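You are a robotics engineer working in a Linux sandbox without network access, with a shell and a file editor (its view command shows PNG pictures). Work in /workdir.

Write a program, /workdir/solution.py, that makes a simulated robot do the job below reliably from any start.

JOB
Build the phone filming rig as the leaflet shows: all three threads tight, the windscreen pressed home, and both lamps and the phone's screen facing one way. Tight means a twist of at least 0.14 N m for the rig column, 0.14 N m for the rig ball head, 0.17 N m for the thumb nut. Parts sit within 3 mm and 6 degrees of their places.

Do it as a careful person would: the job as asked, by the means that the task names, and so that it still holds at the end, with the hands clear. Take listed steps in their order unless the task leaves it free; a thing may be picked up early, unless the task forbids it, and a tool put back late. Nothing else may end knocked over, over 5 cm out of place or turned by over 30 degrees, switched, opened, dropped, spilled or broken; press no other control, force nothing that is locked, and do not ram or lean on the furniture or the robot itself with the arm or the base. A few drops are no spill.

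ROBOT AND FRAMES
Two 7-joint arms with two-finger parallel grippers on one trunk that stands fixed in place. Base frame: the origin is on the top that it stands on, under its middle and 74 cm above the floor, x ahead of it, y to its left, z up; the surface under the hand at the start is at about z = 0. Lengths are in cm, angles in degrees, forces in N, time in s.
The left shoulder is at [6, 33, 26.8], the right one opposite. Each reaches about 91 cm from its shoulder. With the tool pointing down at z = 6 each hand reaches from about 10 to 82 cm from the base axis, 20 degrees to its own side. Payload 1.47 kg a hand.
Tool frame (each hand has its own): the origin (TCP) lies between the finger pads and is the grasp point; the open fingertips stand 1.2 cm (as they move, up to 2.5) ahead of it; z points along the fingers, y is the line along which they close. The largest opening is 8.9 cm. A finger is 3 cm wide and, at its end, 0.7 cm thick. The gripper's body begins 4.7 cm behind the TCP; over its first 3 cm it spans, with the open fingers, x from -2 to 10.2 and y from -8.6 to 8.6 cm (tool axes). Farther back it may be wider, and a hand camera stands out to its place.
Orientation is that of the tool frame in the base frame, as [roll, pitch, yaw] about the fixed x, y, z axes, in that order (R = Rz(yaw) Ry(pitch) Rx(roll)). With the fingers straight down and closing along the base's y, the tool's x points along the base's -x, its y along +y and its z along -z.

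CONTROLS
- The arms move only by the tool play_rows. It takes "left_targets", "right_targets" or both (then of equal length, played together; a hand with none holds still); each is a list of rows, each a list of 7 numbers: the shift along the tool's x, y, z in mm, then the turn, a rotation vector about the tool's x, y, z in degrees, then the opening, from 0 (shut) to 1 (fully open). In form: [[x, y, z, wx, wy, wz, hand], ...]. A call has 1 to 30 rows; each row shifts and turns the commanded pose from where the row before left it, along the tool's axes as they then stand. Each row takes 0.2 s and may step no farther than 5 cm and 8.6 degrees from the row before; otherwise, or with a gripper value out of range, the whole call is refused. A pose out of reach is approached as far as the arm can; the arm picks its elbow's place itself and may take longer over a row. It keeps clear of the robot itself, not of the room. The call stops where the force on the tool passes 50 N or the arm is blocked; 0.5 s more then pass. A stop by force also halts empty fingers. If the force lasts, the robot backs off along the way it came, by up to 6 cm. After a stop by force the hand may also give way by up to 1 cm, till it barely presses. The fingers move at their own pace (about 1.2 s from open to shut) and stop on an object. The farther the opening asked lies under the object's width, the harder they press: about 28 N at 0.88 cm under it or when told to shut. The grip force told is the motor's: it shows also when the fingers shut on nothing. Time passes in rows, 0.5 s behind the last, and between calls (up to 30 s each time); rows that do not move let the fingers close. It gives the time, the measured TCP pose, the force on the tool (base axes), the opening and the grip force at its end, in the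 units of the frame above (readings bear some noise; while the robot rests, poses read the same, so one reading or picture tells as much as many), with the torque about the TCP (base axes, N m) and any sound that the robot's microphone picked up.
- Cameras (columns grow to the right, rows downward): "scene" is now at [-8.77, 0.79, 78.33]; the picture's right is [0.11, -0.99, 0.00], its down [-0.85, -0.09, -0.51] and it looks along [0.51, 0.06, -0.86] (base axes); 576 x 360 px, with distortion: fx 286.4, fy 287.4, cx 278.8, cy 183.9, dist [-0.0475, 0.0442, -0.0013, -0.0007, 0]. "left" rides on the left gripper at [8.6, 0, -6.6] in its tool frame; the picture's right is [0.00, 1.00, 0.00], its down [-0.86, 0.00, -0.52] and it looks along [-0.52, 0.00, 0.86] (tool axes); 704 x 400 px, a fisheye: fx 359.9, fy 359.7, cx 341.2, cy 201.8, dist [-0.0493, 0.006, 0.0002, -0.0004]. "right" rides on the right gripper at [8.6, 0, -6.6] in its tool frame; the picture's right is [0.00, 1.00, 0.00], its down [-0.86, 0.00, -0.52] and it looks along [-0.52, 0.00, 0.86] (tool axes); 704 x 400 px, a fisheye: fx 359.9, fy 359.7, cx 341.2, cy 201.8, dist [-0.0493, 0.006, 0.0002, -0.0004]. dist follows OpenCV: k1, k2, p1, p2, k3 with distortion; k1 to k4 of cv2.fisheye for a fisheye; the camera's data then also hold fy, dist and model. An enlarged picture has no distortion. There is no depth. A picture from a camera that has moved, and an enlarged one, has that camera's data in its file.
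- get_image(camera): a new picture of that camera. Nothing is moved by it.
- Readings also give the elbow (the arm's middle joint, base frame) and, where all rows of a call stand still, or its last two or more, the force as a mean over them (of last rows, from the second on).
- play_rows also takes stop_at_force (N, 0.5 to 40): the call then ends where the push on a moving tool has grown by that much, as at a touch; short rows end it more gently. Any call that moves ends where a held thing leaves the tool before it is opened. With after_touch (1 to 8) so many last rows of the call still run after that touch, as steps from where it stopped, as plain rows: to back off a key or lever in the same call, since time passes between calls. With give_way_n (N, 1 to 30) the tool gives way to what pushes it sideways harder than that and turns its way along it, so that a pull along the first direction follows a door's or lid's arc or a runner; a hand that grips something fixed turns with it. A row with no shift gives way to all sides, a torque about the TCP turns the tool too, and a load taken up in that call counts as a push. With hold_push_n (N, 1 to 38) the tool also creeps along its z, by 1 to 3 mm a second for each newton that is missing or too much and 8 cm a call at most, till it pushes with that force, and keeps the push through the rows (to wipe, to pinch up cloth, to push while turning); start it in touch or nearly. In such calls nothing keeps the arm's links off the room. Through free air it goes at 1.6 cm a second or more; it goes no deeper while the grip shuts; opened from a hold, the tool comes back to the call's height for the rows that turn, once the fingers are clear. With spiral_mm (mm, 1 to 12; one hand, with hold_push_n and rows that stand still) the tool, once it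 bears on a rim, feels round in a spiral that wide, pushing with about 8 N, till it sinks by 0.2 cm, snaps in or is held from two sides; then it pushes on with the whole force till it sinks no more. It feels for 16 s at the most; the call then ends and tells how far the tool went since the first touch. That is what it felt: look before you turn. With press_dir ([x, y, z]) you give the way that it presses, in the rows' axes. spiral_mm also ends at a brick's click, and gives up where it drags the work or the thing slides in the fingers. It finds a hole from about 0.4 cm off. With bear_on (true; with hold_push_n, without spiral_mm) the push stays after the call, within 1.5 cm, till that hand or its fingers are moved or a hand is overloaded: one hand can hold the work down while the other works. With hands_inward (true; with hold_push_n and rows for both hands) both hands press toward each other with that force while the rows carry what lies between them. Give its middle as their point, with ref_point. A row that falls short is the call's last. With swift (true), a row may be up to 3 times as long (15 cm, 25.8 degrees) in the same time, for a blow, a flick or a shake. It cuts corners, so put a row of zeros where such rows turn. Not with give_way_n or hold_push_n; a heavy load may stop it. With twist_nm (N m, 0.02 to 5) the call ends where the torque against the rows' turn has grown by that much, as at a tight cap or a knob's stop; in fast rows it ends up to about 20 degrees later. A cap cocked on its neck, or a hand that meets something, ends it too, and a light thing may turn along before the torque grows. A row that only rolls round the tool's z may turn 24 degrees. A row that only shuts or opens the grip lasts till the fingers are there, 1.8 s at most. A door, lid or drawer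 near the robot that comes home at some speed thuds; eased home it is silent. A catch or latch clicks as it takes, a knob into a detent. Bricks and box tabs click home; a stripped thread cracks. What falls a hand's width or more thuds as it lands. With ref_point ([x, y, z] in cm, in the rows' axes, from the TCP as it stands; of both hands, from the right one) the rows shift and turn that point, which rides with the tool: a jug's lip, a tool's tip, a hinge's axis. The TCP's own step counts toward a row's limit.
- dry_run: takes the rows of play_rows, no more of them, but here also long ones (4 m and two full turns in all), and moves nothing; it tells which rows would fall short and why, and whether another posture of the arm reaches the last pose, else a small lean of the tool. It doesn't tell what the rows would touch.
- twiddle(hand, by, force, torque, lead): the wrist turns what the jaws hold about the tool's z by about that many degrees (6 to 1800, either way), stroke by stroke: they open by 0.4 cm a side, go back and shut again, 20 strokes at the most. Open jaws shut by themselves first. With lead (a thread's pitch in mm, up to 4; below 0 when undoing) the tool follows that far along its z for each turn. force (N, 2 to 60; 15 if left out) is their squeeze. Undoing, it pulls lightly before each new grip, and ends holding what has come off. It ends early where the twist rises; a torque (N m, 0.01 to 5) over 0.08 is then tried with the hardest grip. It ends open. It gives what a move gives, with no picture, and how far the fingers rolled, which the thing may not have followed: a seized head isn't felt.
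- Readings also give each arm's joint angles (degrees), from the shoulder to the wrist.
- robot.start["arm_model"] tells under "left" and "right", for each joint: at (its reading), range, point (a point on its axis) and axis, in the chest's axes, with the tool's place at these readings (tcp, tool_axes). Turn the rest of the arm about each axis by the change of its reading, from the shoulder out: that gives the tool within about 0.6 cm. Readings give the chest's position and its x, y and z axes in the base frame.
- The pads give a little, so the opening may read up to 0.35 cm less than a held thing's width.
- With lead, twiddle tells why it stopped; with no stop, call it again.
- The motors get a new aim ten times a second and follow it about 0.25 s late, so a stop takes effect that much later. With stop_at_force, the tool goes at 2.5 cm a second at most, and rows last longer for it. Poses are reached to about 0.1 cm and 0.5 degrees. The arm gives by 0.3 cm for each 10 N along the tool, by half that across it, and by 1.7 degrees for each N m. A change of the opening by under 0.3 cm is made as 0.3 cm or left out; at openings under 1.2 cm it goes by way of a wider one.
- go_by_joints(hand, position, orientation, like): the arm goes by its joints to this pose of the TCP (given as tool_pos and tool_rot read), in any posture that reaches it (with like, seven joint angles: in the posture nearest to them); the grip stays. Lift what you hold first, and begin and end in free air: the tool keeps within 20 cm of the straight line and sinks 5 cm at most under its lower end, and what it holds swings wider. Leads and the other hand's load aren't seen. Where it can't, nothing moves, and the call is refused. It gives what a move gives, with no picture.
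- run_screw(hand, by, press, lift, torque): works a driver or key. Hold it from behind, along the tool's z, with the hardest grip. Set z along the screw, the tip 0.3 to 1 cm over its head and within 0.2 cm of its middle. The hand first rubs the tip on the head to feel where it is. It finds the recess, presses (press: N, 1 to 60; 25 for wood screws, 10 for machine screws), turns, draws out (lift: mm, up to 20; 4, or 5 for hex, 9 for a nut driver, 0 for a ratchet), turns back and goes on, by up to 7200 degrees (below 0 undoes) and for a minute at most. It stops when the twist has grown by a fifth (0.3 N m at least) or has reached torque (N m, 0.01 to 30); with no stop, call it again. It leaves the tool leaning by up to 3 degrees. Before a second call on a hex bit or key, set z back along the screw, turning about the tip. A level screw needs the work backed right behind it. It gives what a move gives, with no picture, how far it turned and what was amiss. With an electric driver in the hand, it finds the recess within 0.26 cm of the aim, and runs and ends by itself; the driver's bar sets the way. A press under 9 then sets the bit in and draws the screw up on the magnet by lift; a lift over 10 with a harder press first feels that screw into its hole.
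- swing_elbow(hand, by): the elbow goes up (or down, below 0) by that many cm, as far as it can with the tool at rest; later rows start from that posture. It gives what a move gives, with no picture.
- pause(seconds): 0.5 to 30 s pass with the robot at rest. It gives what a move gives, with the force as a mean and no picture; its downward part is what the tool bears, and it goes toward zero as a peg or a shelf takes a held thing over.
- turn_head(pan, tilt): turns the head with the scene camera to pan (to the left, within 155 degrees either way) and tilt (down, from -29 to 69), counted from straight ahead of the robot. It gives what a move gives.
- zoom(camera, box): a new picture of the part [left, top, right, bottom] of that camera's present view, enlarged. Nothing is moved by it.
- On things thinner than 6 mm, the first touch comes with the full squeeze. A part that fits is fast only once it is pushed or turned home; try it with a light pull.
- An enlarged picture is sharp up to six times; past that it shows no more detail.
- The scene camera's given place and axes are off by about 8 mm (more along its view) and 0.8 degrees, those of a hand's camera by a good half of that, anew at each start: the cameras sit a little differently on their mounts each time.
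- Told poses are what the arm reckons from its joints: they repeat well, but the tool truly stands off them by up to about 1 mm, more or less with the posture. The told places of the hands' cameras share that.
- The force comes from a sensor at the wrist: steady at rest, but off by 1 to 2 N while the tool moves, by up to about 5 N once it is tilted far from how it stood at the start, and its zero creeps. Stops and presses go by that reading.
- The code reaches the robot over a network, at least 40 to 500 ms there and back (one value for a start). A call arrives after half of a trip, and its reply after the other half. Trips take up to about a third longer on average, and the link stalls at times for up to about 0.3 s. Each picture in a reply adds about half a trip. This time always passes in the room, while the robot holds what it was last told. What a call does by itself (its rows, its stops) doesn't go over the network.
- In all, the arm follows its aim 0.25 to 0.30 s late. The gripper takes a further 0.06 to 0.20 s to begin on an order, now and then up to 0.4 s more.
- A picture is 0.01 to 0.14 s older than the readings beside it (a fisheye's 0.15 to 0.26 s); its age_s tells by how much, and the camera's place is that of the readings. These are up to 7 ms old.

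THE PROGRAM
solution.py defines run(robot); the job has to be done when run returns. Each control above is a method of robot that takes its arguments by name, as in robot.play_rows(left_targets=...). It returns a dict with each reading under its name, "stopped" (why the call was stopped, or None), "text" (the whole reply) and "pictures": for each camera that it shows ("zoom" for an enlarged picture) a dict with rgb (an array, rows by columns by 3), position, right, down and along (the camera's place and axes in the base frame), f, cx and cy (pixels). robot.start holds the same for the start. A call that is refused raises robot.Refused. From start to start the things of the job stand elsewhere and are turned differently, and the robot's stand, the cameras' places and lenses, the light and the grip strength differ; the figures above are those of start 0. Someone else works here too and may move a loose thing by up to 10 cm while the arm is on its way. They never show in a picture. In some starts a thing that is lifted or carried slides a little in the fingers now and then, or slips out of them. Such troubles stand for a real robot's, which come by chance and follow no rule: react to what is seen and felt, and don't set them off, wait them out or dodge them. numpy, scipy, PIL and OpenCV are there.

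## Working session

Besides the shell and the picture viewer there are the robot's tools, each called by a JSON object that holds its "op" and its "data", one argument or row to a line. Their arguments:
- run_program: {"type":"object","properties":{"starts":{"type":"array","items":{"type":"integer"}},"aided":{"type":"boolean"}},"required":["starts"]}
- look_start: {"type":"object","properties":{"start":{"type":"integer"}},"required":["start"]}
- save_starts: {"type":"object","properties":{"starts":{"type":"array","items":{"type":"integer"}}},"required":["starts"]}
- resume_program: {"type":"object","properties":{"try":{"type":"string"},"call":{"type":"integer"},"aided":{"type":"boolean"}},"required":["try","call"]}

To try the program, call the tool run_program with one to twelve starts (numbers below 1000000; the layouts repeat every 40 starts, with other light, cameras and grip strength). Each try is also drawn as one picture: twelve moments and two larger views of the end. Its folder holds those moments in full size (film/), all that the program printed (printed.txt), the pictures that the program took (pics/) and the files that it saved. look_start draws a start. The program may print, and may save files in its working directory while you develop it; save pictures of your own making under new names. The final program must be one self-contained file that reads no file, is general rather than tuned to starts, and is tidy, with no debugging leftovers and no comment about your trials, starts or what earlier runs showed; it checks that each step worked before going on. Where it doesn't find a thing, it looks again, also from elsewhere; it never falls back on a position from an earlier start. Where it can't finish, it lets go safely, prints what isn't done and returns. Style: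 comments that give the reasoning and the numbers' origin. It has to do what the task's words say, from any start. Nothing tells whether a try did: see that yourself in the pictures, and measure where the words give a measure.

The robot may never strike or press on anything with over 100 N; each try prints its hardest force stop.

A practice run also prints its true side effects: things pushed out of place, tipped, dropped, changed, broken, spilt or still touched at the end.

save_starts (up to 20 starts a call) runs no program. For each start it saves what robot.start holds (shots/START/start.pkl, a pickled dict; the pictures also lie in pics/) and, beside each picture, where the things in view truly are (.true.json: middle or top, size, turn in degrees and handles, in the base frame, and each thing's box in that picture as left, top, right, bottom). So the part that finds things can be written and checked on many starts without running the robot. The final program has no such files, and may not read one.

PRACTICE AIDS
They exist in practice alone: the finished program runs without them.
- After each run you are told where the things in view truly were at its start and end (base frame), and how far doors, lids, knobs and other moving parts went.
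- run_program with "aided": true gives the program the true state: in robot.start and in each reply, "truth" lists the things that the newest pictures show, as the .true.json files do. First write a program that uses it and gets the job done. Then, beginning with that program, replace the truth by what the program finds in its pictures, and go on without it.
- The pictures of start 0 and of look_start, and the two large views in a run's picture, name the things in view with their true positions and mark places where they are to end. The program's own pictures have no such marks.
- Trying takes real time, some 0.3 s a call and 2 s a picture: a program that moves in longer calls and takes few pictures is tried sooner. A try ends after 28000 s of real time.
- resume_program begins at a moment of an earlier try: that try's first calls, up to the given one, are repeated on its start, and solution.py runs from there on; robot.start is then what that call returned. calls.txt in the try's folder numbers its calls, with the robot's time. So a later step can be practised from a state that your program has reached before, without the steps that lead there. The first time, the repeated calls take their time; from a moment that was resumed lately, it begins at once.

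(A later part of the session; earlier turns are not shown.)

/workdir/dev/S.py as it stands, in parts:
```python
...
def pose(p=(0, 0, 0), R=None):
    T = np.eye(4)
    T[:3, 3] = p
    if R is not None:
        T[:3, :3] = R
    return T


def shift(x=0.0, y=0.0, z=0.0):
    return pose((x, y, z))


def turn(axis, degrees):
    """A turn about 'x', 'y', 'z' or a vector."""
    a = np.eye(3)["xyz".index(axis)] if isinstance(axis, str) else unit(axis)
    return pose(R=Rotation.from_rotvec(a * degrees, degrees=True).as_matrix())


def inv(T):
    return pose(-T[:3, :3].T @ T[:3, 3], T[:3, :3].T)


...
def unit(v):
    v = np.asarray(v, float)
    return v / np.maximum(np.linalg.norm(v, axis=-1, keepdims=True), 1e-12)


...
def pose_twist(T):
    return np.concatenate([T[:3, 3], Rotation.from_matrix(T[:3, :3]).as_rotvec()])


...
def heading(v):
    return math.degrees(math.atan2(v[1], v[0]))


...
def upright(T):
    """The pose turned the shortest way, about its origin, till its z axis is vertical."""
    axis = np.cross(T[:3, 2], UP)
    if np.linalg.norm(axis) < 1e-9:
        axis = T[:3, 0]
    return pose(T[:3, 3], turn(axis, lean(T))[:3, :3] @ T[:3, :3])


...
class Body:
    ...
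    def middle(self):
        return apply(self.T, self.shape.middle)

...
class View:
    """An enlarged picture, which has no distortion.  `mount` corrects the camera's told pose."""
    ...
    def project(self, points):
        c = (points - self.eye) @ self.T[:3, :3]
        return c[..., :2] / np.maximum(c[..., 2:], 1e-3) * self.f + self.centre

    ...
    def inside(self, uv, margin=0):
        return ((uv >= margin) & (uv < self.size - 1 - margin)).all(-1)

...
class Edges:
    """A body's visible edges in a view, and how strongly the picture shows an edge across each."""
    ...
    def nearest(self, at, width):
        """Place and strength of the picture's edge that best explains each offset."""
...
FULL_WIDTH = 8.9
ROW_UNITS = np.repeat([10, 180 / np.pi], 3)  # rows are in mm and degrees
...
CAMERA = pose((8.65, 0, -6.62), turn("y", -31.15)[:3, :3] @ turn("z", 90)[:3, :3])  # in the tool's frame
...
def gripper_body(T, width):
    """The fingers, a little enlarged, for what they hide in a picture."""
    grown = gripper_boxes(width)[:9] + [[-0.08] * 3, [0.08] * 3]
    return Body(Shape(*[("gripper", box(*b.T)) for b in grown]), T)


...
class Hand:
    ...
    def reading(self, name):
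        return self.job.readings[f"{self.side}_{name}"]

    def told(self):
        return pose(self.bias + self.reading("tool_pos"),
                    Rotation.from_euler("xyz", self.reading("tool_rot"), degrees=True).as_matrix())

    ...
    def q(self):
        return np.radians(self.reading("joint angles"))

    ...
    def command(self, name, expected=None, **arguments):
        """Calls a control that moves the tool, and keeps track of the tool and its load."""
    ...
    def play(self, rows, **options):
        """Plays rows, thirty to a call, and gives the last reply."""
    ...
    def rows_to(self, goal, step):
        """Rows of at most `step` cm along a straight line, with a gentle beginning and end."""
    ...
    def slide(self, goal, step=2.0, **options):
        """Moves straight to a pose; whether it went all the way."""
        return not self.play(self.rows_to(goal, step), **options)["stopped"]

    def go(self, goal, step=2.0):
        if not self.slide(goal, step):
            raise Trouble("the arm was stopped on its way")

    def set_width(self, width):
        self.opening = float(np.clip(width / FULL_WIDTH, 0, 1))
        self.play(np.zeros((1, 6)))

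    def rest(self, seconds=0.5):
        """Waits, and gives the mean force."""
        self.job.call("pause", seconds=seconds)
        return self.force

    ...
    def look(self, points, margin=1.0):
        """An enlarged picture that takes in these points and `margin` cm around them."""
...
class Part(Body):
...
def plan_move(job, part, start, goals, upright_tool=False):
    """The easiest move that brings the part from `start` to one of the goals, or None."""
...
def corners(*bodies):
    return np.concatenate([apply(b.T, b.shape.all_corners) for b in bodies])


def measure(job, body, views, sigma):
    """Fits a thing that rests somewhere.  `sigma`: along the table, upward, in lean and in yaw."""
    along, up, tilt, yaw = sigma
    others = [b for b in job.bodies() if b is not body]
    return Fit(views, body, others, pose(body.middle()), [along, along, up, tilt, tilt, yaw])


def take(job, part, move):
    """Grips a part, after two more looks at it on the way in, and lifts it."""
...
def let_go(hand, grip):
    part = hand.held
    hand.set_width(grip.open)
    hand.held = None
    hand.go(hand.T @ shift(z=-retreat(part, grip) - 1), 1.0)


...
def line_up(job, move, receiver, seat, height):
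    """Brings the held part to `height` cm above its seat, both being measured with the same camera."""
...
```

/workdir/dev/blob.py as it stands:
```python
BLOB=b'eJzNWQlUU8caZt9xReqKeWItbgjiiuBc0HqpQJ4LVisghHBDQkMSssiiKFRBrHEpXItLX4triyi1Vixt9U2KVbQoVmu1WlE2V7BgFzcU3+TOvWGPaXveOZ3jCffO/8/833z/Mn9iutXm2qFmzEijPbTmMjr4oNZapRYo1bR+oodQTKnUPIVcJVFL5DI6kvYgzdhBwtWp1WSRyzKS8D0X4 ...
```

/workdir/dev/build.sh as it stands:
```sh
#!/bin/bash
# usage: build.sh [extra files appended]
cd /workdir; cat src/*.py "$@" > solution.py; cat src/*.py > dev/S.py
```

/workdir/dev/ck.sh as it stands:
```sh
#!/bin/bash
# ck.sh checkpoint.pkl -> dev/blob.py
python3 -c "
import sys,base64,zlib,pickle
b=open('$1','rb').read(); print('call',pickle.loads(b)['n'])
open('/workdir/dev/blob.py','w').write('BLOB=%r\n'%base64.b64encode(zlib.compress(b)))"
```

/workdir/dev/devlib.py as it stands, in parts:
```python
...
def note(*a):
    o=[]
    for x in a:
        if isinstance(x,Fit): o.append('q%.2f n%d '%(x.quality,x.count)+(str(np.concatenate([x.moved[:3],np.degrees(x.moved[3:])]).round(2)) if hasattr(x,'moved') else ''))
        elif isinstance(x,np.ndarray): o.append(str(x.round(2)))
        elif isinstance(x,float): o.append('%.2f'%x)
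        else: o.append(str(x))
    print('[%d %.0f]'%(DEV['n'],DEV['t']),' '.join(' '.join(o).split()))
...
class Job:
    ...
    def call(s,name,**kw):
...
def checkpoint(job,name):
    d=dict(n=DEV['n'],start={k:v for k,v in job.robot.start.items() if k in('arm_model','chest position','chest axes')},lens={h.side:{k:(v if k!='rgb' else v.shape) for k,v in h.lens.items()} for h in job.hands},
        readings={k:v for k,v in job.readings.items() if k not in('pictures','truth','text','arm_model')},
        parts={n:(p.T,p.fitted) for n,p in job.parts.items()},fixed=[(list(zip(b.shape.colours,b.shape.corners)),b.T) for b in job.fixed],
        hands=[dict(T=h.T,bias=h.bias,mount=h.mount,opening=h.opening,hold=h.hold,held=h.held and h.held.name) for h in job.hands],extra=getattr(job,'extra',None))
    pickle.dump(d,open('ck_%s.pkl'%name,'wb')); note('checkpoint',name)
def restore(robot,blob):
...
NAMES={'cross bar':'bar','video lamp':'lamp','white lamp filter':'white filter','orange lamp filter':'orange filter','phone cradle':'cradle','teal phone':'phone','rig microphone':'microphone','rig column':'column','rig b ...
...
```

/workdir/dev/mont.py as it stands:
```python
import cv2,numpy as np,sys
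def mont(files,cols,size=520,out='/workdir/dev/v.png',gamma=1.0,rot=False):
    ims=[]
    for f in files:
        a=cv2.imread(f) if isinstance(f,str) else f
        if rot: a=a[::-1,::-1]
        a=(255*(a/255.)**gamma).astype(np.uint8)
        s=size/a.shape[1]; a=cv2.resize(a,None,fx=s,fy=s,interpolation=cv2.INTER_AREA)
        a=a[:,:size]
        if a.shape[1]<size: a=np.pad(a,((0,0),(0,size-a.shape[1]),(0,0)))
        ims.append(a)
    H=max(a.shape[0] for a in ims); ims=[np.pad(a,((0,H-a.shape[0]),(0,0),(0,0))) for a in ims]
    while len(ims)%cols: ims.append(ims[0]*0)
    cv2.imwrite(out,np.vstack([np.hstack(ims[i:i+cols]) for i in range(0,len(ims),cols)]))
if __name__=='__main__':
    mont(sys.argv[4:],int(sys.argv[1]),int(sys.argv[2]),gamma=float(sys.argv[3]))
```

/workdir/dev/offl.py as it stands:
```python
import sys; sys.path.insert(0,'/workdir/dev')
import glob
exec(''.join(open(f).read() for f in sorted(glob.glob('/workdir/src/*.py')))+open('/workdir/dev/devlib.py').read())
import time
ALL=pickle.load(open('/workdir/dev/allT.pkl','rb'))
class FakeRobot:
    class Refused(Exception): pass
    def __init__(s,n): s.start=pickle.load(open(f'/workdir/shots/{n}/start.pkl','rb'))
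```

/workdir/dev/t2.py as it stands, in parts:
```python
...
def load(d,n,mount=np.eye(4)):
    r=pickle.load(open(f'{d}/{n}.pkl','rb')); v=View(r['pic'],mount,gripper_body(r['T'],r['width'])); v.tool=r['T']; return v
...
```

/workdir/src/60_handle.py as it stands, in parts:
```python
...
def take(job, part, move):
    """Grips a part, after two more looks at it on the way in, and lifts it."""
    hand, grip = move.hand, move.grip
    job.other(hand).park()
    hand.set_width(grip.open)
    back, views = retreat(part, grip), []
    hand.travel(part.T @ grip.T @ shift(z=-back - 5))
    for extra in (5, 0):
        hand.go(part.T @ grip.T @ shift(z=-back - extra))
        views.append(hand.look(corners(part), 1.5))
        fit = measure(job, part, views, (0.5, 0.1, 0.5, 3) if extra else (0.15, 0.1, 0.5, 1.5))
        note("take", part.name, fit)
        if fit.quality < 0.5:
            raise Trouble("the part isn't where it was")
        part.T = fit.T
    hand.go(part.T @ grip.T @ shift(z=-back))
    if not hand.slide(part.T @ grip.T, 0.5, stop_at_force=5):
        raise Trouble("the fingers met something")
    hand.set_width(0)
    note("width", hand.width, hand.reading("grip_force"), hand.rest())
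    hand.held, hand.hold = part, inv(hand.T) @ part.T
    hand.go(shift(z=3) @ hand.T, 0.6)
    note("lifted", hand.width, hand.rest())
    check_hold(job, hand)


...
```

```bash
cd /workdir && head -22 runs/011_start0/printed.txt | cut -c1-200; tail -2 runs/011_start0/calls.txt; dev/ck.sh runs/011_start0/ck_hover.pkl
cat > dev/e2.py <<'E'
def show(h,r,tag=''):
    note(tag,h.T[:3,3],'yaw',heading(h.T[:3,0]),'w',h.width,'F',h.force,'M',np.array(h.reading('wrist_torque')).tolist(),'q7',np.degrees(h.q[6]))
    t=r['text']; print('   ',[l for l in t.split('\n') if not l.startswith(('left_','right_','t:','chest','head'))])
def run(robot):
    job=restore(robot,BLOB); P=job.parts; h=[h for h in job.hands if h.held][0]; p=h.held
    z0=h.T[2,3]-1.5; note('seat tcp z',z0,h.rest())
    h.go(shift(z=-.5)@h.T)
    r=h.play(h.rows_to(shift(z=-1.2)@h.T,.04),stop_at_force=3); show(h,r,'touch'); note('above seat',h.T[2,3]-z0,h.rest())
    for i in range(6):
        r=h.play([[0,0,0,0,0,6]]*5,hold_push_n=5); show(h,r,'turn'); note('above seat',h.T[2,3]-z0)
    checkpoint(job,'started')
    h.held=None
    r=h.command('twiddle',hand=h.side,by=360,force=15,lead=1.25); show(h,r,'twiddle'); h.opening=h.width/FULL_WIDTH
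    v=h.look(corners(p,P['base']),1); p.T=P['base'].T@shift(z=2.3); note(measure(job,p,[v],(.05,.3,.3,.01)))
    r=h.command('twiddle',hand=h.side,by=1800,force=15,lead=1.25,torque=.2); show(h,r,'twiddle'); h.opening=h.width/FULL_WIDTH
    v=h.look(corners(p,P['base']),1); note(measure(job,p,[v],(.05,.3,.3,.01)))
    checkpoint(job,'col')
E
dev/build.sh dev/devlib.py dev/blob.py dev/e2.py
```

```text
[0 0] column [51.52 11.02 1.2 ] 117.00
[0 0] ball head [45.57 31.19 1.69] 67.00
[0 0] windscreen [25.01 0.67 1.7 ] 65.00
[29 46] calibrated left 8 [-0.2 0.42 0.12] [ 0.59 -0.37 -0.16] [37.51 5.53] 1.29
[56 88] calibrated right 8 [-0. 0.27 0.25] [0.42 0.07 0.07] [37.61 5.54] 1.28
[58 94] checkpoint cal
[58 94] column right 1.90 [ 56.8 61.81 -1.39 55.29 -21.07 76.53 -53.56] [ 49.55 60.63 2.19 68.07 44.13 99.81 -141.26] 155.00 115.00
[64 102] take column q0.93 n227 [ 0.19 0.1 0.17 -0.1 -0.05 0.46]
[67 105] take column q0.94 n437 [-0.01 -0.01 -0.01 0.02 -0.02 -0.03]
[71 111] width 2.40 28.00 [ 0.1 -0.1 -0.4]
[73 114] lifted 2.40 [ 0.5 -0.3 -0.8]
[75 115] hold column q1.00 n133 [ 0.06 0.02 -0. -0.05 0.31 -0.09]
[79 122] hold column q1.00 n134 [ 0. -0. -0. 0. 0.03 0. ]
[81 128] stopped: stopped in row 15 (right hand): the force on the tool changed by as much as was asked; the commanded pose now lies on the row's line, as far along as the tool got
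[82 130] put down True [0.16 0.02 0.12] [-0.5 0. 0.7]
[86 134] stands column q0.93 n215 [ 0.12 -0.01 0.08 -0.1 -0.13 0.08]
[86 134] ball head left 1.95 [-17.63 27.22 -0.34 117.37 29.16 63.32 29.23] [ 32.09 26.96 0.08 118.14 -43.81 74.65 149.88] 145.00 128.00
[93 146] take ball head q0.93 n242 [ 0.02 0.19 0.08 0.22 -0.09 0.26]
[96 149] take ball head q0.91 n453 [-0. 0.01 0. 0.05 -0.02 0.05]
[100 155] width 3.96 27.70 [-0.7 0.6 0.4]
[102 158] lifted 3.96 [-0.2 0.1 -1.2]
[104 160] hold ball head q1.00 n117 [ 0. 0.02 0.07 -0.04 -0.59 -0.1 ]
175 261.1 s zoom
176 262.1 s play_rows
call 176
```

{"op": "resume_program", "data": {
  "try": "011_start0",
  "call": 176,
  "aided": true
}}

```text
start 0: the program ran to its end; ended at 377 s after 16 calls; force stops 0; side effects: none; picture: runs/012_start0/film.png
truly, at the start (base frame, cm): cross bar middle [36.6, 45.3, 1.2], turned 174.0 degrees; video lamp middle [40.8, -16.7, 3.4], turned -48.0 degrees; white lamp filter middle [37.0, -29.0, 4.8], turned -90.0 degrees; video lamp middle [50.4, -5.0, 3.4], turned 101.0 degrees; orange lamp filter middle [41.0, -29.0, 4.8], turned -90.0 degrees; phone cradle middle [31.1, -31.3, 3.5], turned 33.0 degrees; teal phone middle [45.5, -29.0, 8.0], turned -90.0 degrees; rig microphone middle [23.9, -14.5, 3.8], turned 164.0 degrees; rig column middle [50.0, 14.0, 1.2], turned -153.0 degrees; rig ball head middle [46.7, 35.0, 1.9], turned 157.0 degrees; thumb nut middle [34.0, 28.3, 1.1], turned -29.0 degrees; foam windscreen middle [26.0, 2.8, 1.7], turned 155.0 degrees; leaflet middle [68.6, -2.3, 13.3], turned -90.0 degrees; weighted rig base middle [37.5, 5.5, 1.4], turned -90.0 degrees
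truly, at the end (base frame, cm): cross bar middle [36.6, 45.3, 1.2], turned 174.0 degrees; video lamp middle [40.8, -16.7, 3.4], turned -48.0 degrees; white lamp filter middle [37.0, -29.0, 4.8], turned -90.0 degrees; video lamp middle [50.4, -5.0, 3.4], turned 101.0 degrees; orange lamp filter middle [41.0, -29.0, 4.8], turned -90.0 degrees; phone cradle middle [31.1, -31.3, 3.5], turned 33.0 degrees; teal phone middle [45.5, -29.0, 8.0], turned -90.0 degrees; rig microphone middle [23.9, -14.5, 3.8], turned 164.0 degrees; rig column middle [37.5, 5.5, 5.4], turned -99.0 degrees; rig ball head middle [46.6, 26.1, 4.0], turned 173.0 degrees; thumb nut middle [34.0, 28.3, 1.1], turned -29.0 degrees; foam windscreen middle [21.9, -2.0, 2.4], turned 0.0 degrees; weighted rig base middle [37.5, 5.5, 1.4], turned -90.0 degrees; leaflet middle [68.6, -2.3, 13.3], turned -90.0 degrees
[177 263] seat tcp z 7.83 [-0.1 -0.1 -1. ]
[179 267] stopped: stopped in row 8 (right hand): the force on the tool changed by as much as was asked; the commanded pose now lies on the row's line, as far along as the tool got
[179 267] touch [37.54 5.59 8.58] yaw 60.20 w 2.36 F [-0.7 -1.1 -0.4] M [-0.05, 0.12, 0.0] q7 -8.80
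    ["right joints allow a turn about the tool's z of: [220.0, -200.0]", "stopped in row 8 (right hand): the force on the tool changed by as much as was asked; the commanded pose now lies on the row's line, as far along as the tool got"]
[180 268] above seat 0.76 [-0.2 -0.7 -0.6]
[181 269] turn [37.55 5.59 8.44] yaw 30.00 w 2.36 F [-2.1 -2.3 3.7] M [-0.06, 0.02, 0.02] q7 20.20
    ["right joints allow a turn about the tool's z of: [190.0, -230.0]"]
[181 269] above seat 0.62
[182 271] turn [37.55 5.6 8.43] yaw 0.20 w 2.36 F [-1.8 -2.3 4. ] M [-0.06, 0.06, 0.01] q7 48.70
    ["right joints allow a turn about the tool's z of: [160.0, -260.0]"]
[182 271] above seat 0.61
[183 273] turn [37.55 5.61 8.42] yaw -30.10 w 2.36 F [-2.2 -3.3 5.8] M [-0.09, 0.08, 0.01] q7 77.70
    ["right joints allow a turn about the tool's z of: [130.0, -290.0]"]
[183 273] above seat 0.60
[184 274] turn [37.55 5.62 8.41] yaw -59.80 w 2.36 F [-1.2 -0.5 3.2] M [-0.07, 0.05, 0.01] q7 106.40
    ["right joints allow a turn about the tool's z of: [100.0, -320.0]"]
[184 274] above seat 0.59
[185 276] turn [37.56 5.62 8.4 ] yaw -89.80 w 2.36 F [-1.3 -0.3 3.3] M [-0.1, 0.09, 0.01] q7 135.10
    ["right joints allow a turn about the tool's z of: [70.0, -350.0]"]
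[185 276] above seat 0.58
[186 278] turn [37.55 5.61 8.35] yaw -119.90 w 2.36 F [-1.7 -0.7 3.6] M [-0.01, 0.07, 0.02] q7 163.80
    ["right joints allow a turn about the tool's z of: [40.0, -360.0]"]
[186 278] above seat 0.53
[186 278] checkpoint started
[187 306] twiddle [37.58 5.63 8.25] yaw -120.20 w 3.56 F [ 0.1 -0.4 -0.1] M [0.04, 0.02, -0.02] q7 163.60
    ['fingers rolled: 360.0', 'strokes: 3']
[189 307] q0.76 n106 [-0.03 0. 0.11 -0.27 0.06 0. ]
[190 375] stopped: the twist at the wrist rose to the torque asked for
[190 375] twiddle [37.59 5.5 7.93] yaw -72.20 w 3.56 F [-0.1 -0.4 -0.3] M [0.04, 0.0, -0.01] q7 113.50
    ['fingers rolled: 870.0', 'strokes: 7', 'stopped: the twist at the wrist rose to the torque asked for']
[192 377] q0.80 n115 [-0.03 0. -0.19 -0.25 -0.15 -0. ]
[192 377] checkpoint col
```

```bash
cd /workdir && dev/ck.sh runs/012_start0/ck_col.pkl; tail -1 runs/012_start0/calls.txt
cat > dev/e3.py <<'E'
def tq(h): h.rest(); return h.reading('wrist_torque')[2]
def run(robot):
    job=restore(robot,BLOB); P=job.parts; h=job.hands[1]
    h.go(h.T@turn('z',-150)); note('zero',tq(h),h.force)
    h.set_width(0); note('shut',tq(h),h.force,h.width)
    def sweep(step,n):
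        o=[]
        for i in range(n):
            r=h.play([[0,0,0,0,0,step]]); o.append(tq(h))
            if 'sound' in r['text'] or 'crack' in r['text']: print([l for l in r['text'].split('\n') if 'sound' in l or 'crack' in l])
        note(step,o,h.force)
    sweep(-1,8); sweep(-3,4); sweep(3,6); sweep(1,15); sweep(4,12)
    h.set_width(4)
    v=h.look(corners(P['column'],P['base']),1)
E
dev/build.sh dev/devlib.py dev/blob.py dev/e3.py
```

```text
call 192
192 376.7 s zoom
```

{"op": "resume_program", "data": {
  "try": "012_start0",
  "call": 192,
  "aided": true
}}

```text
start 0: the program ran to its end; ended at 482 s after 97 calls; force stops 0; side effects: none; picture: runs/013_start0/film.png
truly, at the start (base frame, cm): cross bar middle [36.6, 45.3, 1.2], turned 174.0 degrees; video lamp middle [40.8, -16.7, 3.4], turned -48.0 degrees; white lamp filter middle [37.0, -29.0, 4.8], turned -90.0 degrees; video lamp middle [50.4, -5.0, 3.4], turned 101.0 degrees; orange lamp filter middle [41.0, -29.0, 4.8], turned -90.0 degrees; phone cradle middle [31.1, -31.3, 3.5], turned 33.0 degrees; teal phone middle [45.5, -29.0, 8.0], turned -90.0 degrees; rig microphone middle [23.9, -14.5, 3.8], turned 164.0 degrees; rig column middle [50.0, 14.0, 1.2], turned -153.0 degrees; rig ball head middle [46.7, 35.0, 1.9], turned 157.0 degrees; thumb nut middle [34.0, 28.3, 1.1], turned -29.0 degrees; foam windscreen middle [26.0, 2.8, 1.7], turned 155.0 degrees; leaflet middle [68.6, -2.3, 13.3], turned -90.0 degrees; weighted rig base middle [37.5, 5.5, 1.4], turned -90.0 degrees
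truly, at the end (base frame, cm): cross bar middle [36.6, 45.3, 1.2], turned 174.0 degrees; video lamp middle [40.8, -16.7, 3.4], turned -48.0 degrees; white lamp filter middle [37.0, -29.0, 4.8], turned -90.0 degrees; video lamp middle [50.4, -5.0, 3.4], turned 101.0 degrees; orange lamp filter middle [41.0, -29.0, 4.8], turned -90.0 degrees; phone cradle middle [31.1, -31.3, 3.5], turned 33.0 degrees; teal phone middle [45.5, -29.0, 8.0], turned -90.0 degrees; rig microphone middle [23.9, -14.5, 3.8], turned 164.0 degrees; rig column middle [37.5, 5.5, 5.4], turned -105.0 degrees; rig ball head middle [46.6, 26.1, 4.0], turned 173.0 degrees; thumb nut middle [34.0, 28.3, 1.1], turned -29.0 degrees; foam windscreen middle [21.9, -2.0, 2.4], turned 0.0 degrees; weighted rig base middle [37.5, 5.5, 1.4], turned -90.0 degrees; leaflet middle [68.6, -2.3, 13.3], turned -90.0 degrees
[194 384] zero -0.01 [ 0.1 -0.2 -0.7]
[196 386] shut -0.03 [-0.2 -0.1 -0.6] 2.40
[212 403] -1 [-0.21, -0.2, -0.18, -0.2, -0.17, -0.2, -0.19, -0.18] [-0.6 -0.3 -0.2]
[220 411] -3 [-0.14, -0.13, -0.08, -0.03] [ 0.1 -0.2 -0.2]
[232 423] 3 [0.03, 0.09, 0.1, 0.12, 0.17, 0.17] [ 0. -0.3 0.2]
[262 454] 1 [0.22, 0.18, 0.21, 0.19, 0.21, 0.18, 0.2, 0.22, 0.21, 0.18, 0.15, 0.17, 0.19, 0.23, 0.26] [ 0.7 -0.1 -0.4]
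[286 480] 4 [0.3, 0.25, 0.24, 0.2, 0.19, 0.25, 0.31, 0.26, 0.26, 0.21, 0.2, 0.3] [-0.3 -0.1 -0.4]
```

```bash
cd /workdir
cat > src/65_mount.py <<'E'


# ---------------------------------------------------------------- fitting parts to the rig

SIDE_GIVE = 0.015  # cm for each newton across the tool, as told for the arm


def touch_down(hand, seat_z, entry):
    """Lowers the held part into its seat; gives the height at which it came to bear."""
    free = hand.rest()

    def height():
        return (hand.T @ hand.hold)[2, 3] - seat_z

    def sink(to, step):
        return height() <= to or hand.slide(shift(z=to - height()) @ hand.T, step, stop_at_force=3)

    for _ in range(4):
        before = height()
        # The arm stops a quarter of a second late, so it creeps wherever a touch is likely.
        if sink(entry + 0.3, 0.2) and sink(entry - 0.5, 0.04) and sink(0.4, 0.12) and sink(-0.4, 0.04):
            break
        push = hand.rest() - free
        note("bears", height(), push)
        if height() < 0.2 or (height() > before - 0.05 and np.hypot(*push[:2]) < 0.7):
            break
        hand.go(shift(*(push[:2] * SIDE_GIVE + unit(push[:2]) * 0.02), 0.05) @ hand.T)
    return height()


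def turn_held(hand, degrees, step, **options):
    """Turns the held part clockwise about its own axis."""
    n = math.ceil(abs(degrees) / step)
    axis = upright(hand.T @ hand.hold)
    row = pose_twist(inv(hand.T) @ axis @ turn("z", -degrees / n) @ inv(axis) @ hand.T) * ROW_UNITS
    return hand.play([row] * n, **options)
E
cat > dev/e4.py <<'E'
def tq(h): h.rest(); return h.reading('wrist_torque')[2]
def goto_mount(job,name,rec,seat,entry,spins=None):
    P=job.parts; p=P[name]; r=P[rec]
    m=plan_move(job,p,p.T,[upright(r.T)@seat@s for s in (spins or p.spins)],True)
    note('PLAN',name,m.hand.side,m.cost,m.grip.width,np.degrees(m.q[0]),np.degrees(m.q[1]))
    take(job,p,m); line_up(job,m,r,seat,entry+.8); return m,p,r,m.hand
def after(job,m,p,r,h,seat):
    let_go(h,m.grip); f=measure(job,p,[h.look(corners(p),2)],(.2,.2,1,2)); p.T=f.T; note('SITS',p.name,f,pose_twist(inv(r.T@seat)@p.T)*ROW_UNITS); p.fitted=True
def screw(job,name,rec,seat,entry,torque,lead):
    m,p,r,h=goto_mount(job,name,rec,seat,entry); z=(r.T@seat)[2,3]; H=lambda:(h.T@h.hold)[2,3]-z
    turn_held(h,-170-np.degrees(h.q[6]),8); note('q7',np.degrees(h.q[6]))
    F=h.rest(); h.go(shift(z=-.5)@h.T); h.slide(shift(z=-.7)@h.T,.04,stop_at_force=3); note('touch',H(),h.rest()-F)
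    for i in range(4): turn_held(h,80,7,hold_push_n=5); note('turn',H(),h.force-F,h.reading('wrist_torque'),np.degrees(h.q[6]))
    for i in range(4): h.go(shift(z=.07)@h.T); note('pull',H(),h.rest()-F)
    h.go(shift(z=-.14)@h.T); h.set_width(m.grip.width+1); h.held=None
    c=(r.T@seat)[:2,3]; h.go(shift(*(c-h.T[:2,3]))@h.T); note('recentred',h.rest())
    for i in range(3):
        h.set_width(0); note('centre',h.rest(),h.reading('wrist_torque')); h.set_width(m.grip.width+1); h.go(h.T@turn('z',-90))
    for i in range(3):
        rr=h.command('twiddle',hand=h.side,by=1800,force=15,lead=lead,torque=torque); note(rr['text'].split('\n')[-3:],h.T[:3,3]); h.opening=h.width/FULL_WIDTH
        if rr['stopped']: break
    h.go(h.T@turn('z',-60)); t0=tq(h); h.set_width(0); o=[]
    for i in range(8): h.play([[0,0,0,0,0,.7]]); o.append(round(tq(h)-t0,2))
    note('twist',o,h.force)
    h.held=p; p.T=pose(c.tolist()+[z],p.T[:3,:3]); h.hold=inv(h.T)@p.T; h.set_width(m.grip.open); after(job,m,p,r,h,seat)
def put(job,name,rec,seat,entry,spins=None):
    m,p,r,h=goto_mount(job,name,rec,seat,entry,spins); checkpoint(job,'over_'+name.replace(' ',''))
    note('DOWN',name,touch_down(h,(r.T@seat)[2,3],entry)); after(job,m,p,r,h,seat)
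def run(robot):
    job=restore(robot,BLOB); P=job.parts; h=job.hands[1]
    P['column'].T=P['base'].T@shift(z=2); F=h.rest()
    h.set_width(0)
    for i in range(8): h.go(shift(z=.12)@h.T); note('weigh',h.rest()-F)
    h.go(shift(z=-.96)@h.T,.1); h.set_width(5); h.go(shift(z=8)@h.T)
    screw(job,'ball head','column',shift(z=6),.7,.22,1.5); checkpoint(job,'head')
    P['ball head'].T=pose(P['ball head'].T[:3,3])
    put(job,'bar','ball head',shift(z=6.15)@turn('z',-90),1.75); checkpoint(job,'bar')
    screw(job,'nut','bar',shift(z=1.2),.55,.24,1.25); checkpoint(job,'nut')
E
dev/build.sh dev/devlib.py dev/blob.py dev/e4.py
```

```text
(no output)
```

{"op": "resume_program", "data": {
  "try": "012_start0",
  "call": 192,
  "aided": true
}}

```text
start 0: the program crashed; ended at 418 s after 31 calls; force stops 0; side effects: none; picture: runs/014_start0/film.png
truly, at the start (base frame, cm): cross bar middle [36.6, 45.3, 1.2], turned 174.0 degrees; video lamp middle [40.8, -16.7, 3.4], turned -48.0 degrees; white lamp filter middle [37.0, -29.0, 4.8], turned -90.0 degrees; video lamp middle [50.4, -5.0, 3.4], turned 101.0 degrees; orange lamp filter middle [41.0, -29.0, 4.8], turned -90.0 degrees; phone cradle middle [31.1, -31.3, 3.5], turned 33.0 degrees; teal phone middle [45.5, -29.0, 8.0], turned -90.0 degrees; rig microphone middle [23.9, -14.5, 3.8], turned 164.0 degrees; rig column middle [50.0, 14.0, 1.2], turned -153.0 degrees; rig ball head middle [46.7, 35.0, 1.9], turned 157.0 degrees; thumb nut middle [34.0, 28.3, 1.1], turned -29.0 degrees; foam windscreen middle [26.0, 2.8, 1.7], turned 155.0 degrees; leaflet middle [68.6, -2.3, 13.3], turned -90.0 degrees; weighted rig base middle [37.5, 5.5, 1.4], turned -90.0 degrees
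truly, at the end (base frame, cm): cross bar middle [36.6, 45.3, 1.2], turned 174.0 degrees; video lamp middle [40.8, -16.7, 3.4], turned -48.0 degrees; white lamp filter middle [37.0, -29.0, 4.8], turned -90.0 degrees; video lamp middle [50.4, -5.0, 3.4], turned 101.0 degrees; orange lamp filter middle [41.0, -29.0, 4.8], turned -90.0 degrees; phone cradle middle [31.1, -31.3, 3.5], turned 33.0 degrees; teal phone middle [45.5, -29.0, 8.0], turned -90.0 degrees; rig microphone middle [23.9, -14.5, 3.8], turned 164.0 degrees; rig column middle [37.5, 5.4, 5.4], turned -99.0 degrees; rig ball head middle [45.5, 34.5, 4.0], turned 173.0 degrees; thumb nut middle [34.0, 28.3, 1.1], turned -29.0 degrees; foam windscreen middle [21.9, -2.0, 2.4], turned 0.0 degrees; weighted rig base middle [37.5, 5.4, 1.4], turned -90.0 degrees; leaflet middle [68.6, -2.3, 13.3], turned -90.0 degrees
[196 382] weigh [ 0.5 0.4 -2.9]
[198 384] weigh [ 0.9 0.8 -6. ]
[200 386] weigh [ 2.2 2.4 -10.7]
[202 388] weigh [ 1.8 2.2 -12.2]
[204 390] weigh [ 0.2 0.3 -16.4]
[206 392] weigh [ 0. -0.3 -16.4]
[208 394] weigh [ -0.1 0.2 -16.3]
[210 396] weigh [ 0.2 0.1 -16.1]
[213 402] PLAN ball head left 0.07 3.95 [ 9.72 6.26 0.03 139.65 -0.21 34.1 9.77] [ 40.94 -3.4 0.03 135.19 -0.02 48.14 10.96]
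[220 414] take ball head q0.98 n242 [-0.02 0.14 0.08 -0.14 -0.03 0.21]
[223 418] take ball head q0.46 n516 [ 0.01 0. 0.01 -0.01 0.03 0.01]
Traceback (most recent call last):
  File "solution.py", line 1217, in run
    screw(job,'ball head','column',shift(z=6),.7,.22,1.5); checkpoint(job,'head')
    ~~~~~^^^^^^^^^^^^^^^^^^^^^^^^^^^^^^^^^^^^^^^^^^^^^^^^
  File "solution.py", line 1192, in screw
    m,p,r,h=goto_mount(job,name,rec,seat,entry); z=(r.T@seat)[2,3]; H=lambda:(h.T@h.hold)[2,3]-z
            ~~~~~~~~~~^^^^^^^^^^^^^^^^^^^^^^^^^
  File "solution.py", line 1188, in goto_mount
    take(job,p,m); line_up(job,m,r,seat,entry+.8); return m,p,r,m.hand
    ~~~~^^^^^^^^^
  File "solution.py", line 1022, in take
    raise Trouble("the part isn't where it was")
<run_path>.Trouble: the part isn't where it was
```

```bash
cd /workdir && cat > dev/pv.py <<'E'
"""pv.py run cols size n n n ... : saved pictures with the parts as believed just before"""
from offl import *
from mont import mont
def loadp(run,n):
    d=glob.glob(f'/workdir/runs/*{run}*')[0] if '/' not in run else run
    r=pickle.load(open(f'{d}/p{int(n):04d}.pkl','rb')); pic={**r['pic'],'rgb':cv2.imdecode(r['jpg'],1)[...,::-1]}
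    v=View(pic,r['mount']); v.tool=v.told@inv(CAMERA); v.gripper=gripper_body(v.tool,r['width']); v.parts={n:Part(n,T) for n,T in r['parts'].items()}; v.held=r['held']; v.width=r['width']; return v
def overlay(view,bodies,others=(),gamma=.7):
    im=(255*(view.rgb[...,::-1]/255)**gamma).astype(np.uint8).copy()
    for b in bodies:
        if not view.inside(view.project(b.middle()),-300): continue
        e=Edges(view,b,[o for o in list(bodies)+list(others) if o is not b],0.15)
        pl,st=e.nearest(np.zeros(len(e.uv)),2*e.tolerance)
        for u,p,s,su in zip(e.uv,pl,st,e.sure):
            ok=abs(p)<1.5*e.tolerance and s>.2
            cv2.circle(im,tuple((u*16).astype(int)),22,((0,255,0) if su else (255,255,0)) if ok else (0,0,255),-1,cv2.LINE_AA,4)
    return im
if __name__=='__main__':
    ims=[]
    for n in sys.argv[4:]:
        v=loadp(sys.argv[1],n); im=overlay(v,list(v.parts.values())); cv2.putText(im,n,(10,40),0,1.3,(255,0,0),3); ims.append(im)
    mont(ims,int(sys.argv[2]),int(sys.argv[3]))
E
python3 dev/pv.py 014_ 2 450 220 223
```

```text
(no output)
```

View /workdir/dev/v.png

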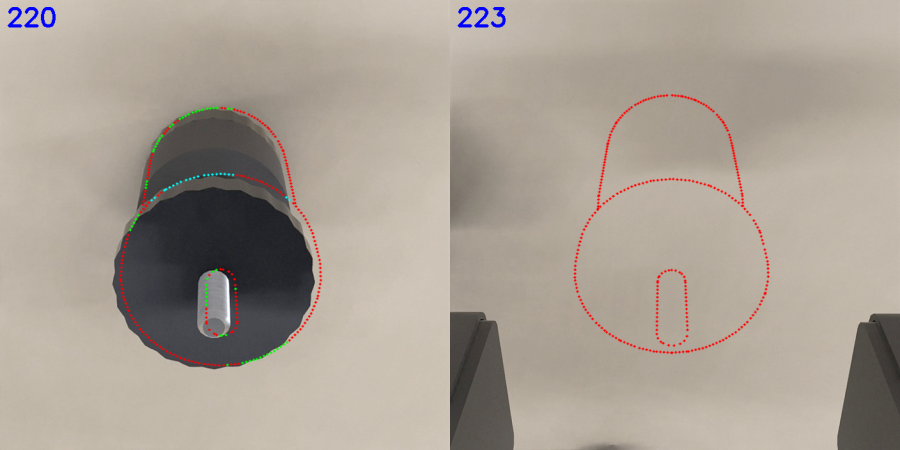

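```bash
cd /workdir && python3 - <<'E'
p='/workdir/src/60_handle.py'; s=open(p).read()
s=s.replace('''        views.append(hand.look(corners(part), 1.5))
        fit = measure(job, part, views, (0.5, 0.1, 0.5, 3) if extra else (0.15, 0.1, 0.5, 1.5))''','''        views = [hand.look(corners(part), 1.5)]
        fit = measure(job, part, views, (0.5, 0.1, 0.5, 3) if extra else (0.15, 0.1, 0.5, 1.5))''')
open(p,'w').write(s)
p='/workdir/dev/e4.py'; s=open(p).read()
s=s.replace('''    take(job,p,m); line_up(job,m,r,seat,entry+.8); return m,p,r,m.hand''','''    try: take(job,p,m)
    except Trouble as e:
        note('TROUBLE',e); m.hand.go(shift(z=15)@m.hand.T); tr=job.call('get_image',camera=m.hand.side)['truth']
        t=min([t for t in tr if NAMES.get(t['name'])==name.rstrip(' 12')],key=lambda t:np.linalg.norm(t['centre']-p.middle())); note(t)
        p.T=shift(*t['centre'][:2])@turn('z',t['yaw'])@shift(-.45 if name=='ball head' else 0,.15 if 'lamp' in name else 0); return goto_mount(job,name,rec,seat,entry,spins)
    line_up(job,m,r,seat,entry+.8); return m,p,r,m.hand''')
s=s.replace('''    h.set_width(0)
    for i in range(8): h.go(shift(z=.12)@h.T); note('weigh',h.rest()-F)
    h.go(shift(z=-.96)@h.T,.1); h.set_width(5); h.go''','''    h.set_width(5); h.go''')
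open(p,'w').write(s)
E
dev/build.sh dev/devlib.py dev/blob.py dev/e4.py
```

```text
(no output)
```

{"op": "resume_program", "data": {
  "try": "012_start0",
  "call": 192,
  "aided": true
}}

```text
start 0: the program crashed; ended at 4065 s after 3092 calls; force stops 0; side effects: none; picture: runs/015_start0/film.png
truly, at the start (base frame, cm): cross bar middle [36.6, 45.3, 1.2], turned 174.0 degrees; video lamp middle [40.8, -16.7, 3.4], turned -48.0 degrees; white lamp filter middle [37.0, -29.0, 4.8], turned -90.0 degrees; video lamp middle [50.4, -5.0, 3.4], turned 101.0 degrees; orange lamp filter middle [41.0, -29.0, 4.8], turned -90.0 degrees; phone cradle middle [31.1, -31.3, 3.5], turned 33.0 degrees; teal phone middle [45.5, -29.0, 8.0], turned -90.0 degrees; rig microphone middle [23.9, -14.5, 3.8], turned 164.0 degrees; rig column middle [50.0, 14.0, 1.2], turned -153.0 degrees; rig ball head middle [46.7, 35.0, 1.9], turned 157.0 degrees; thumb nut middle [34.0, 28.3, 1.1], turned -29.0 degrees; foam windscreen middle [26.0, 2.8, 1.7], turned 155.0 degrees; leaflet middle [68.6, -2.3, 13.3], turned -90.0 degrees; weighted rig base middle [37.5, 5.5, 1.4], turned -90.0 degrees
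truly, at the end (base frame, cm): cross bar middle [37.6, 5.5, 15.3], turned 90.0 degrees; video lamp middle [40.8, -16.7, 3.4], turned -48.0 degrees; white lamp filter middle [37.0, -29.0, 4.8], turned -90.0 degrees; video lamp middle [50.4, -5.0, 3.4], turned 101.0 degrees; orange lamp filter middle [41.0, -29.0, 4.8], turned -90.0 degrees; phone cradle middle [31.1, -31.3, 3.5], turned 33.0 degrees; teal phone middle [45.5, -29.0, 8.0], turned -90.0 degrees; rig microphone middle [23.9, -14.5, 3.8], turned 164.0 degrees; rig column middle [37.5, 5.5, 5.4], turned -101.0 degrees; rig ball head middle [37.9, 5.3, 12.0], turned -28.0 degrees; thumb nut middle [34.0, 28.3, 1.1], turned -29.0 degrees; foam windscreen middle [21.9, -2.0, 2.4], turned 0.0 degrees
                                                                        ~~~~~~~~~~^^^^^^^^^^^^^^^^^^^^^^^^^^^^^^^
  File "solution.py", line 1192, in goto_mount
    p.T=shift(*t['centre'][:2])@turn('z',t['yaw'])@shift(-.45 if name=='ball head' else 0,.15 if 'lamp' in name else 0); return goto_mount(job,name,rec,seat,entry,spins)
                                                                                                                                ~~~~~~~~~~^^^^^^^^^^^^^^^^^^^^^^^^^^^^^^^
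  [Previous line repeated 979 more times]
  File "solution.py", line 1188, in goto_mount
    try: take(job,p,m)
         ~~~~^^^^^^^^^
  File "solution.py", line 1013, in take
    hand.set_width(grip.open)
    ~~~~~~~~~~~~~~^^^^^^^^^^^
  File "solution.py", line 712, in set_width
    self.play(np.zeros((1, 6)))
    ~~~~~~~~~^^^^^^^^^^^^^^^^^^
  File "solution.py", line 688, in play
    reply = self.command("play_rows", None if "hold_push_n" in options else expected, **options)
  File "solution.py", line 669, in command
    reply = self.job.call(name, **arguments)
  File "solution.py", line 1141, in call
    try: r=getattr(s.robot,name)(**kw)
           ~~~~~~~~~~~~~~~~~~~~~^^^^^^
    ~~~~~~~~~^^^^^^^^^^^^^^^^^^^^^^^^^^^^^^^^^^^^^^^^^^^^^^^^^^^^^^^^^^^^^^^^^^^^^^^^^^^^^^^^^^^^
    for chunk in iterable:
                 ^^^^^^^^
    yield from _iterencode_dict(o, _current_indent_level)
    yield from chunks
    yield from chunks
    yield from chunks
    yield buf + _floatstr(value)
                ~~~~~~~~~^^^^^^^
RecursionError: maximum recursion depth exceeded
```

```bash
cd /workdir; head -72 runs/015_start0/printed.txt | cut -c1-210; du -sh runs/015_start0; df -h /workdir | tail -1
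```

```text
[195 381] PLAN ball head left 0.07 3.95 [ 9.72 6.26 0.03 139.65 -0.21 34.1 9.77] [ 40.94 -3.4 0.03 135.19 -0.02 48.14 10.96]
[202 393] take ball head q0.97 n242 [ 0.01 0.13 0.08 -0.14 -0.05 -0.23]
[205 396] take ball head q0.00 n274 [0. 0. 0. 0. 0. 0.]
[205 396] TROUBLE the part isn't where it was
[207 400] {'name': 'rig ball head', 'centre': [45.5, 34.5, 4.0], 'size': [4.9, 4.0, 7.9], 'yaw': 173.0, 'tilt': 0, 'foot_top_z': [0.0, 7.9]}
[207 400] PLAN ball head left 0.09 3.95 [ -2.06 3.69 -0.03 143.1 -0.01 33.21 -9.08] [ 40.94 -3.35 0.03 135.12 -0.01 48.23 10.94]
[212 404] take ball head q1.00 n242 [ 0.03 0.01 0.11 -0. 0.01 0.42]
[215 407] take ball head q1.00 n276 [ 0. -0.01 0.03 -0. -0. 0. ]
[219 414] width 3.96 27.00 [-0.3 0.2 0.1]
[221 417] lifted 3.96 [-0.3 0. -0.9]
[223 418] hold ball head q0.97 n217 [-0.02 0.01 -0.03 0.06 0.34 0. ]
[226 422] receiver column q0.87 n29 [-0.11 -0.02 0. -0. 0.04 -0. ]
[228 424] hold ball head q0.95 n215 [-0. -0. -0. -0.07 -0.03 0. ]
[228 424] off [49.51 0.24 29.89 -0. -0.16 0.2 ]
[232 428] receiver column q0.78 n30 [ 0.04 0.01 -0.02 -0.03 -0.02 -0.02]
[232 428] hold ball head q0.89 n83 [ 0. -0.01 0.01 0.03 0.17 -0.01]
[232 428] off [ 0.33 0.03 -0.14 -0.06 -0.23 -0.28]
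[235 430] receiver column q0.82 n32 [-0.02 -0.01 -0.02 -0.02 -0.01 -0.02]
[235 430] hold ball head q0.90 n87 [ 0. 0.01 -0. 0.18 0.01 -0. ]
[235 430] off [ 0.02 -0.13 0.13 0.06 0.15 0.24]
[237 438] q7 151.90
[240 443] stopped: stopped in row 11 (left hand): the force on the tool changed by as much as was asked; the commanded pose now lies on the row's line, as far along as the tool got
[241 444] touch 0.58 [-2.9 0.3 2.3]
[242 447] turn 0.55 [-2.7 -1.5 4.6] [-0.05, 0.03, 0.04] 82.00
[243 450] turn 0.54 [-6.5 0.5 7.4] [-0.21, 0.04, 0.04] 17.80
[244 454] turn 0.51 [-3.7 -0.9 3.5] [-0.04, 0.2, 0.05] -55.00
[245 457] turn 0.47 [-3.5 1.5 5.5] [-0.11, -0.03, 0.05] -132.00
[247 459] pull 0.54 [-2.5 0.8 2.9]
[249 461] pull 0.61 [-2.2 1. 3. ]
[251 463] pull 0.68 [-2.2 0.3 0.2]
[253 465] pull 0.47 [-2. -0.5 -3. ]
[257 469] recentred [-0.1 0. -0.1]
[259 472] centre [-0.1 0.4 0.3] [-0.04, -0.01, 0.02]
[263 479] centre [-3.5 0.3 1.5] [0.02, -0.05, 0.03]
[267 487] centre [-0.1 0.2 0.5] [-0.02, 0.0, 0.02]
[270 570] stopped: the twist at the wrist rose to the torque asked for
[270 570] ['fingers rolled: 1114.0', 'strokes: 8', 'stopped: the twist at the wrist rose to the torque asked for'] [37.46 5.54 14.66]
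[289 593] twist [0.2, 0.23, 0.25, 0.24, 0.24, 0.26, 0.24, 0.25] [-0.4 0.2 0. ]
[294 599] SITS ball head q0.94 n160 [ 0. 0.02 0.18 -0.35 -0.11 0.62] [ 0.12 -0.05 1.76 0.05 0.27 10.9 ]
[294 599] checkpoint head
[294 599] PLAN bar left 1.52 2.80 [-21.81 -0.21 -0.11 157.77 -0.01 22.44 -27.91] [ 41.2 -5.69 -0.13 133.23 -0.02 52.45 -48.9 ]
[300 606] take bar q0.98 n189 [ 0.03 0.06 -0.02 0.17 0.16 -0.11]
[303 610] take bar q0.99 n156 [-0.07 -0.04 -0.05 0.07 0.6 -0.03]
[307 615] width 2.80 27.90 [-0.3 0.2 0.4]
[309 618] lifted 2.80 [-0.2 0.2 -2. ]
[311 619] hold bar q0.97 n116 [ 0.05 0.01 -0.05 0.03 -0.11 0.07]
[315 624] receiver ball head q0.00 n0
[317 625] hold bar q1.00 n112 [-0.01 -0. 0.01 -0.01 0.11 0.01]
[317 625] off [50.08 0.08 30.3 -0.14 -0.17 -0.01]
[321 629] receiver ball head q0.00 n2
[321 629] hold bar q0.98 n117 [ 0.02 0. -0. -0.02 -0.14 0.01]
[321 629] off [-0.04 -0.32 -0.08 0.01 0.06 -0.01]
[324 632] receiver ball head q0.00 n2
[324 632] hold bar q0.99 n112 [-0.02 0. 0.01 0.13 0.15 -0.01]
[324 632] off [ 0.26 -0.37 -0.14 -0.12 -0.09 -0. ]
[325 633] checkpoint over_bar
[328 640] stopped: stopped in row 19 (left hand): the force on the tool changed by as much as was asked; the commanded pose now lies on the row's line, as far along as the tool got
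[329 641] bears 1.48 [0.4 0.1 0.3]
[331 644] stopped: stopped in row 5 (left hand): the force on the tool changed by as much as was asked; the commanded pose now lies on the row's line, as far along as the tool got
[332 645] bears 1.49 [0.1 0. 1.3]
[332 645] DOWN bar 1.49
[336 649] SITS bar q0.46 n177 [ 0.17 -0.14 -0.26 0.16 -0.29 0.49] [ 1.37 2.46 12.32 -0.24 0.51 -179.49]
[336 649] checkpoint bar
[336 649] PLAN nut right 1.17 2.40 [ 65.5 53.97 -0.07 68.7 0.07 57.34 -85.58] [ 50.48 6.98 -0.07 113.51 0.01 59.51 -40.1 ]
[339 655] TROUBLE there is no free way for the arm
[341 659] {'name': 'thumb nut', 'centre': [34.0, 28.3, 1.1], 'size': [2.4, 2.4, 2.1], 'yaw': -29.0, 'tilt': 0, 'foot_top_z': [0.0, 2.1]}
[341 659] PLAN nut right 1.17 2.40 [ 65.5 54.01 -0.07 68.7 0.07 57.29 -85.58] [ 50.48 6.98 -0.07 113.51 0.01 59.51 -40.1 ]
[342 660] TROUBLE there is no free way for the arm
[344 662] {'name': 'thumb nut', 'centre': [34.0, 28.3, 1.1], 'size': [2.4, 2.4, 2.1], 'yaw': -29.0, 'tilt': 0, 'foot_top_z': [0.0, 2.1]}
[344 662] PLAN nut right 1.17 2.40 [ 65.5 54.01 -0.07 68.7 0.07 57.29 -85.58] [ 50.48 6.98 -0.07 113.51 0.01 59.51 -40.1 ]
[345 664] TROUBLE there is no free way for the arm
[347 666] {'name': 'thumb nut', 'centre': [34.0, 28.3, 1.1], 'size': [2.4, 2.4, 2.1], 'yaw': -29.0, 'tilt': 0, 'foot_top_z': [0.0, 2.1]}
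396M	runs/015_start0
/dev/vda        252G  2.4G   79G   3% /
```

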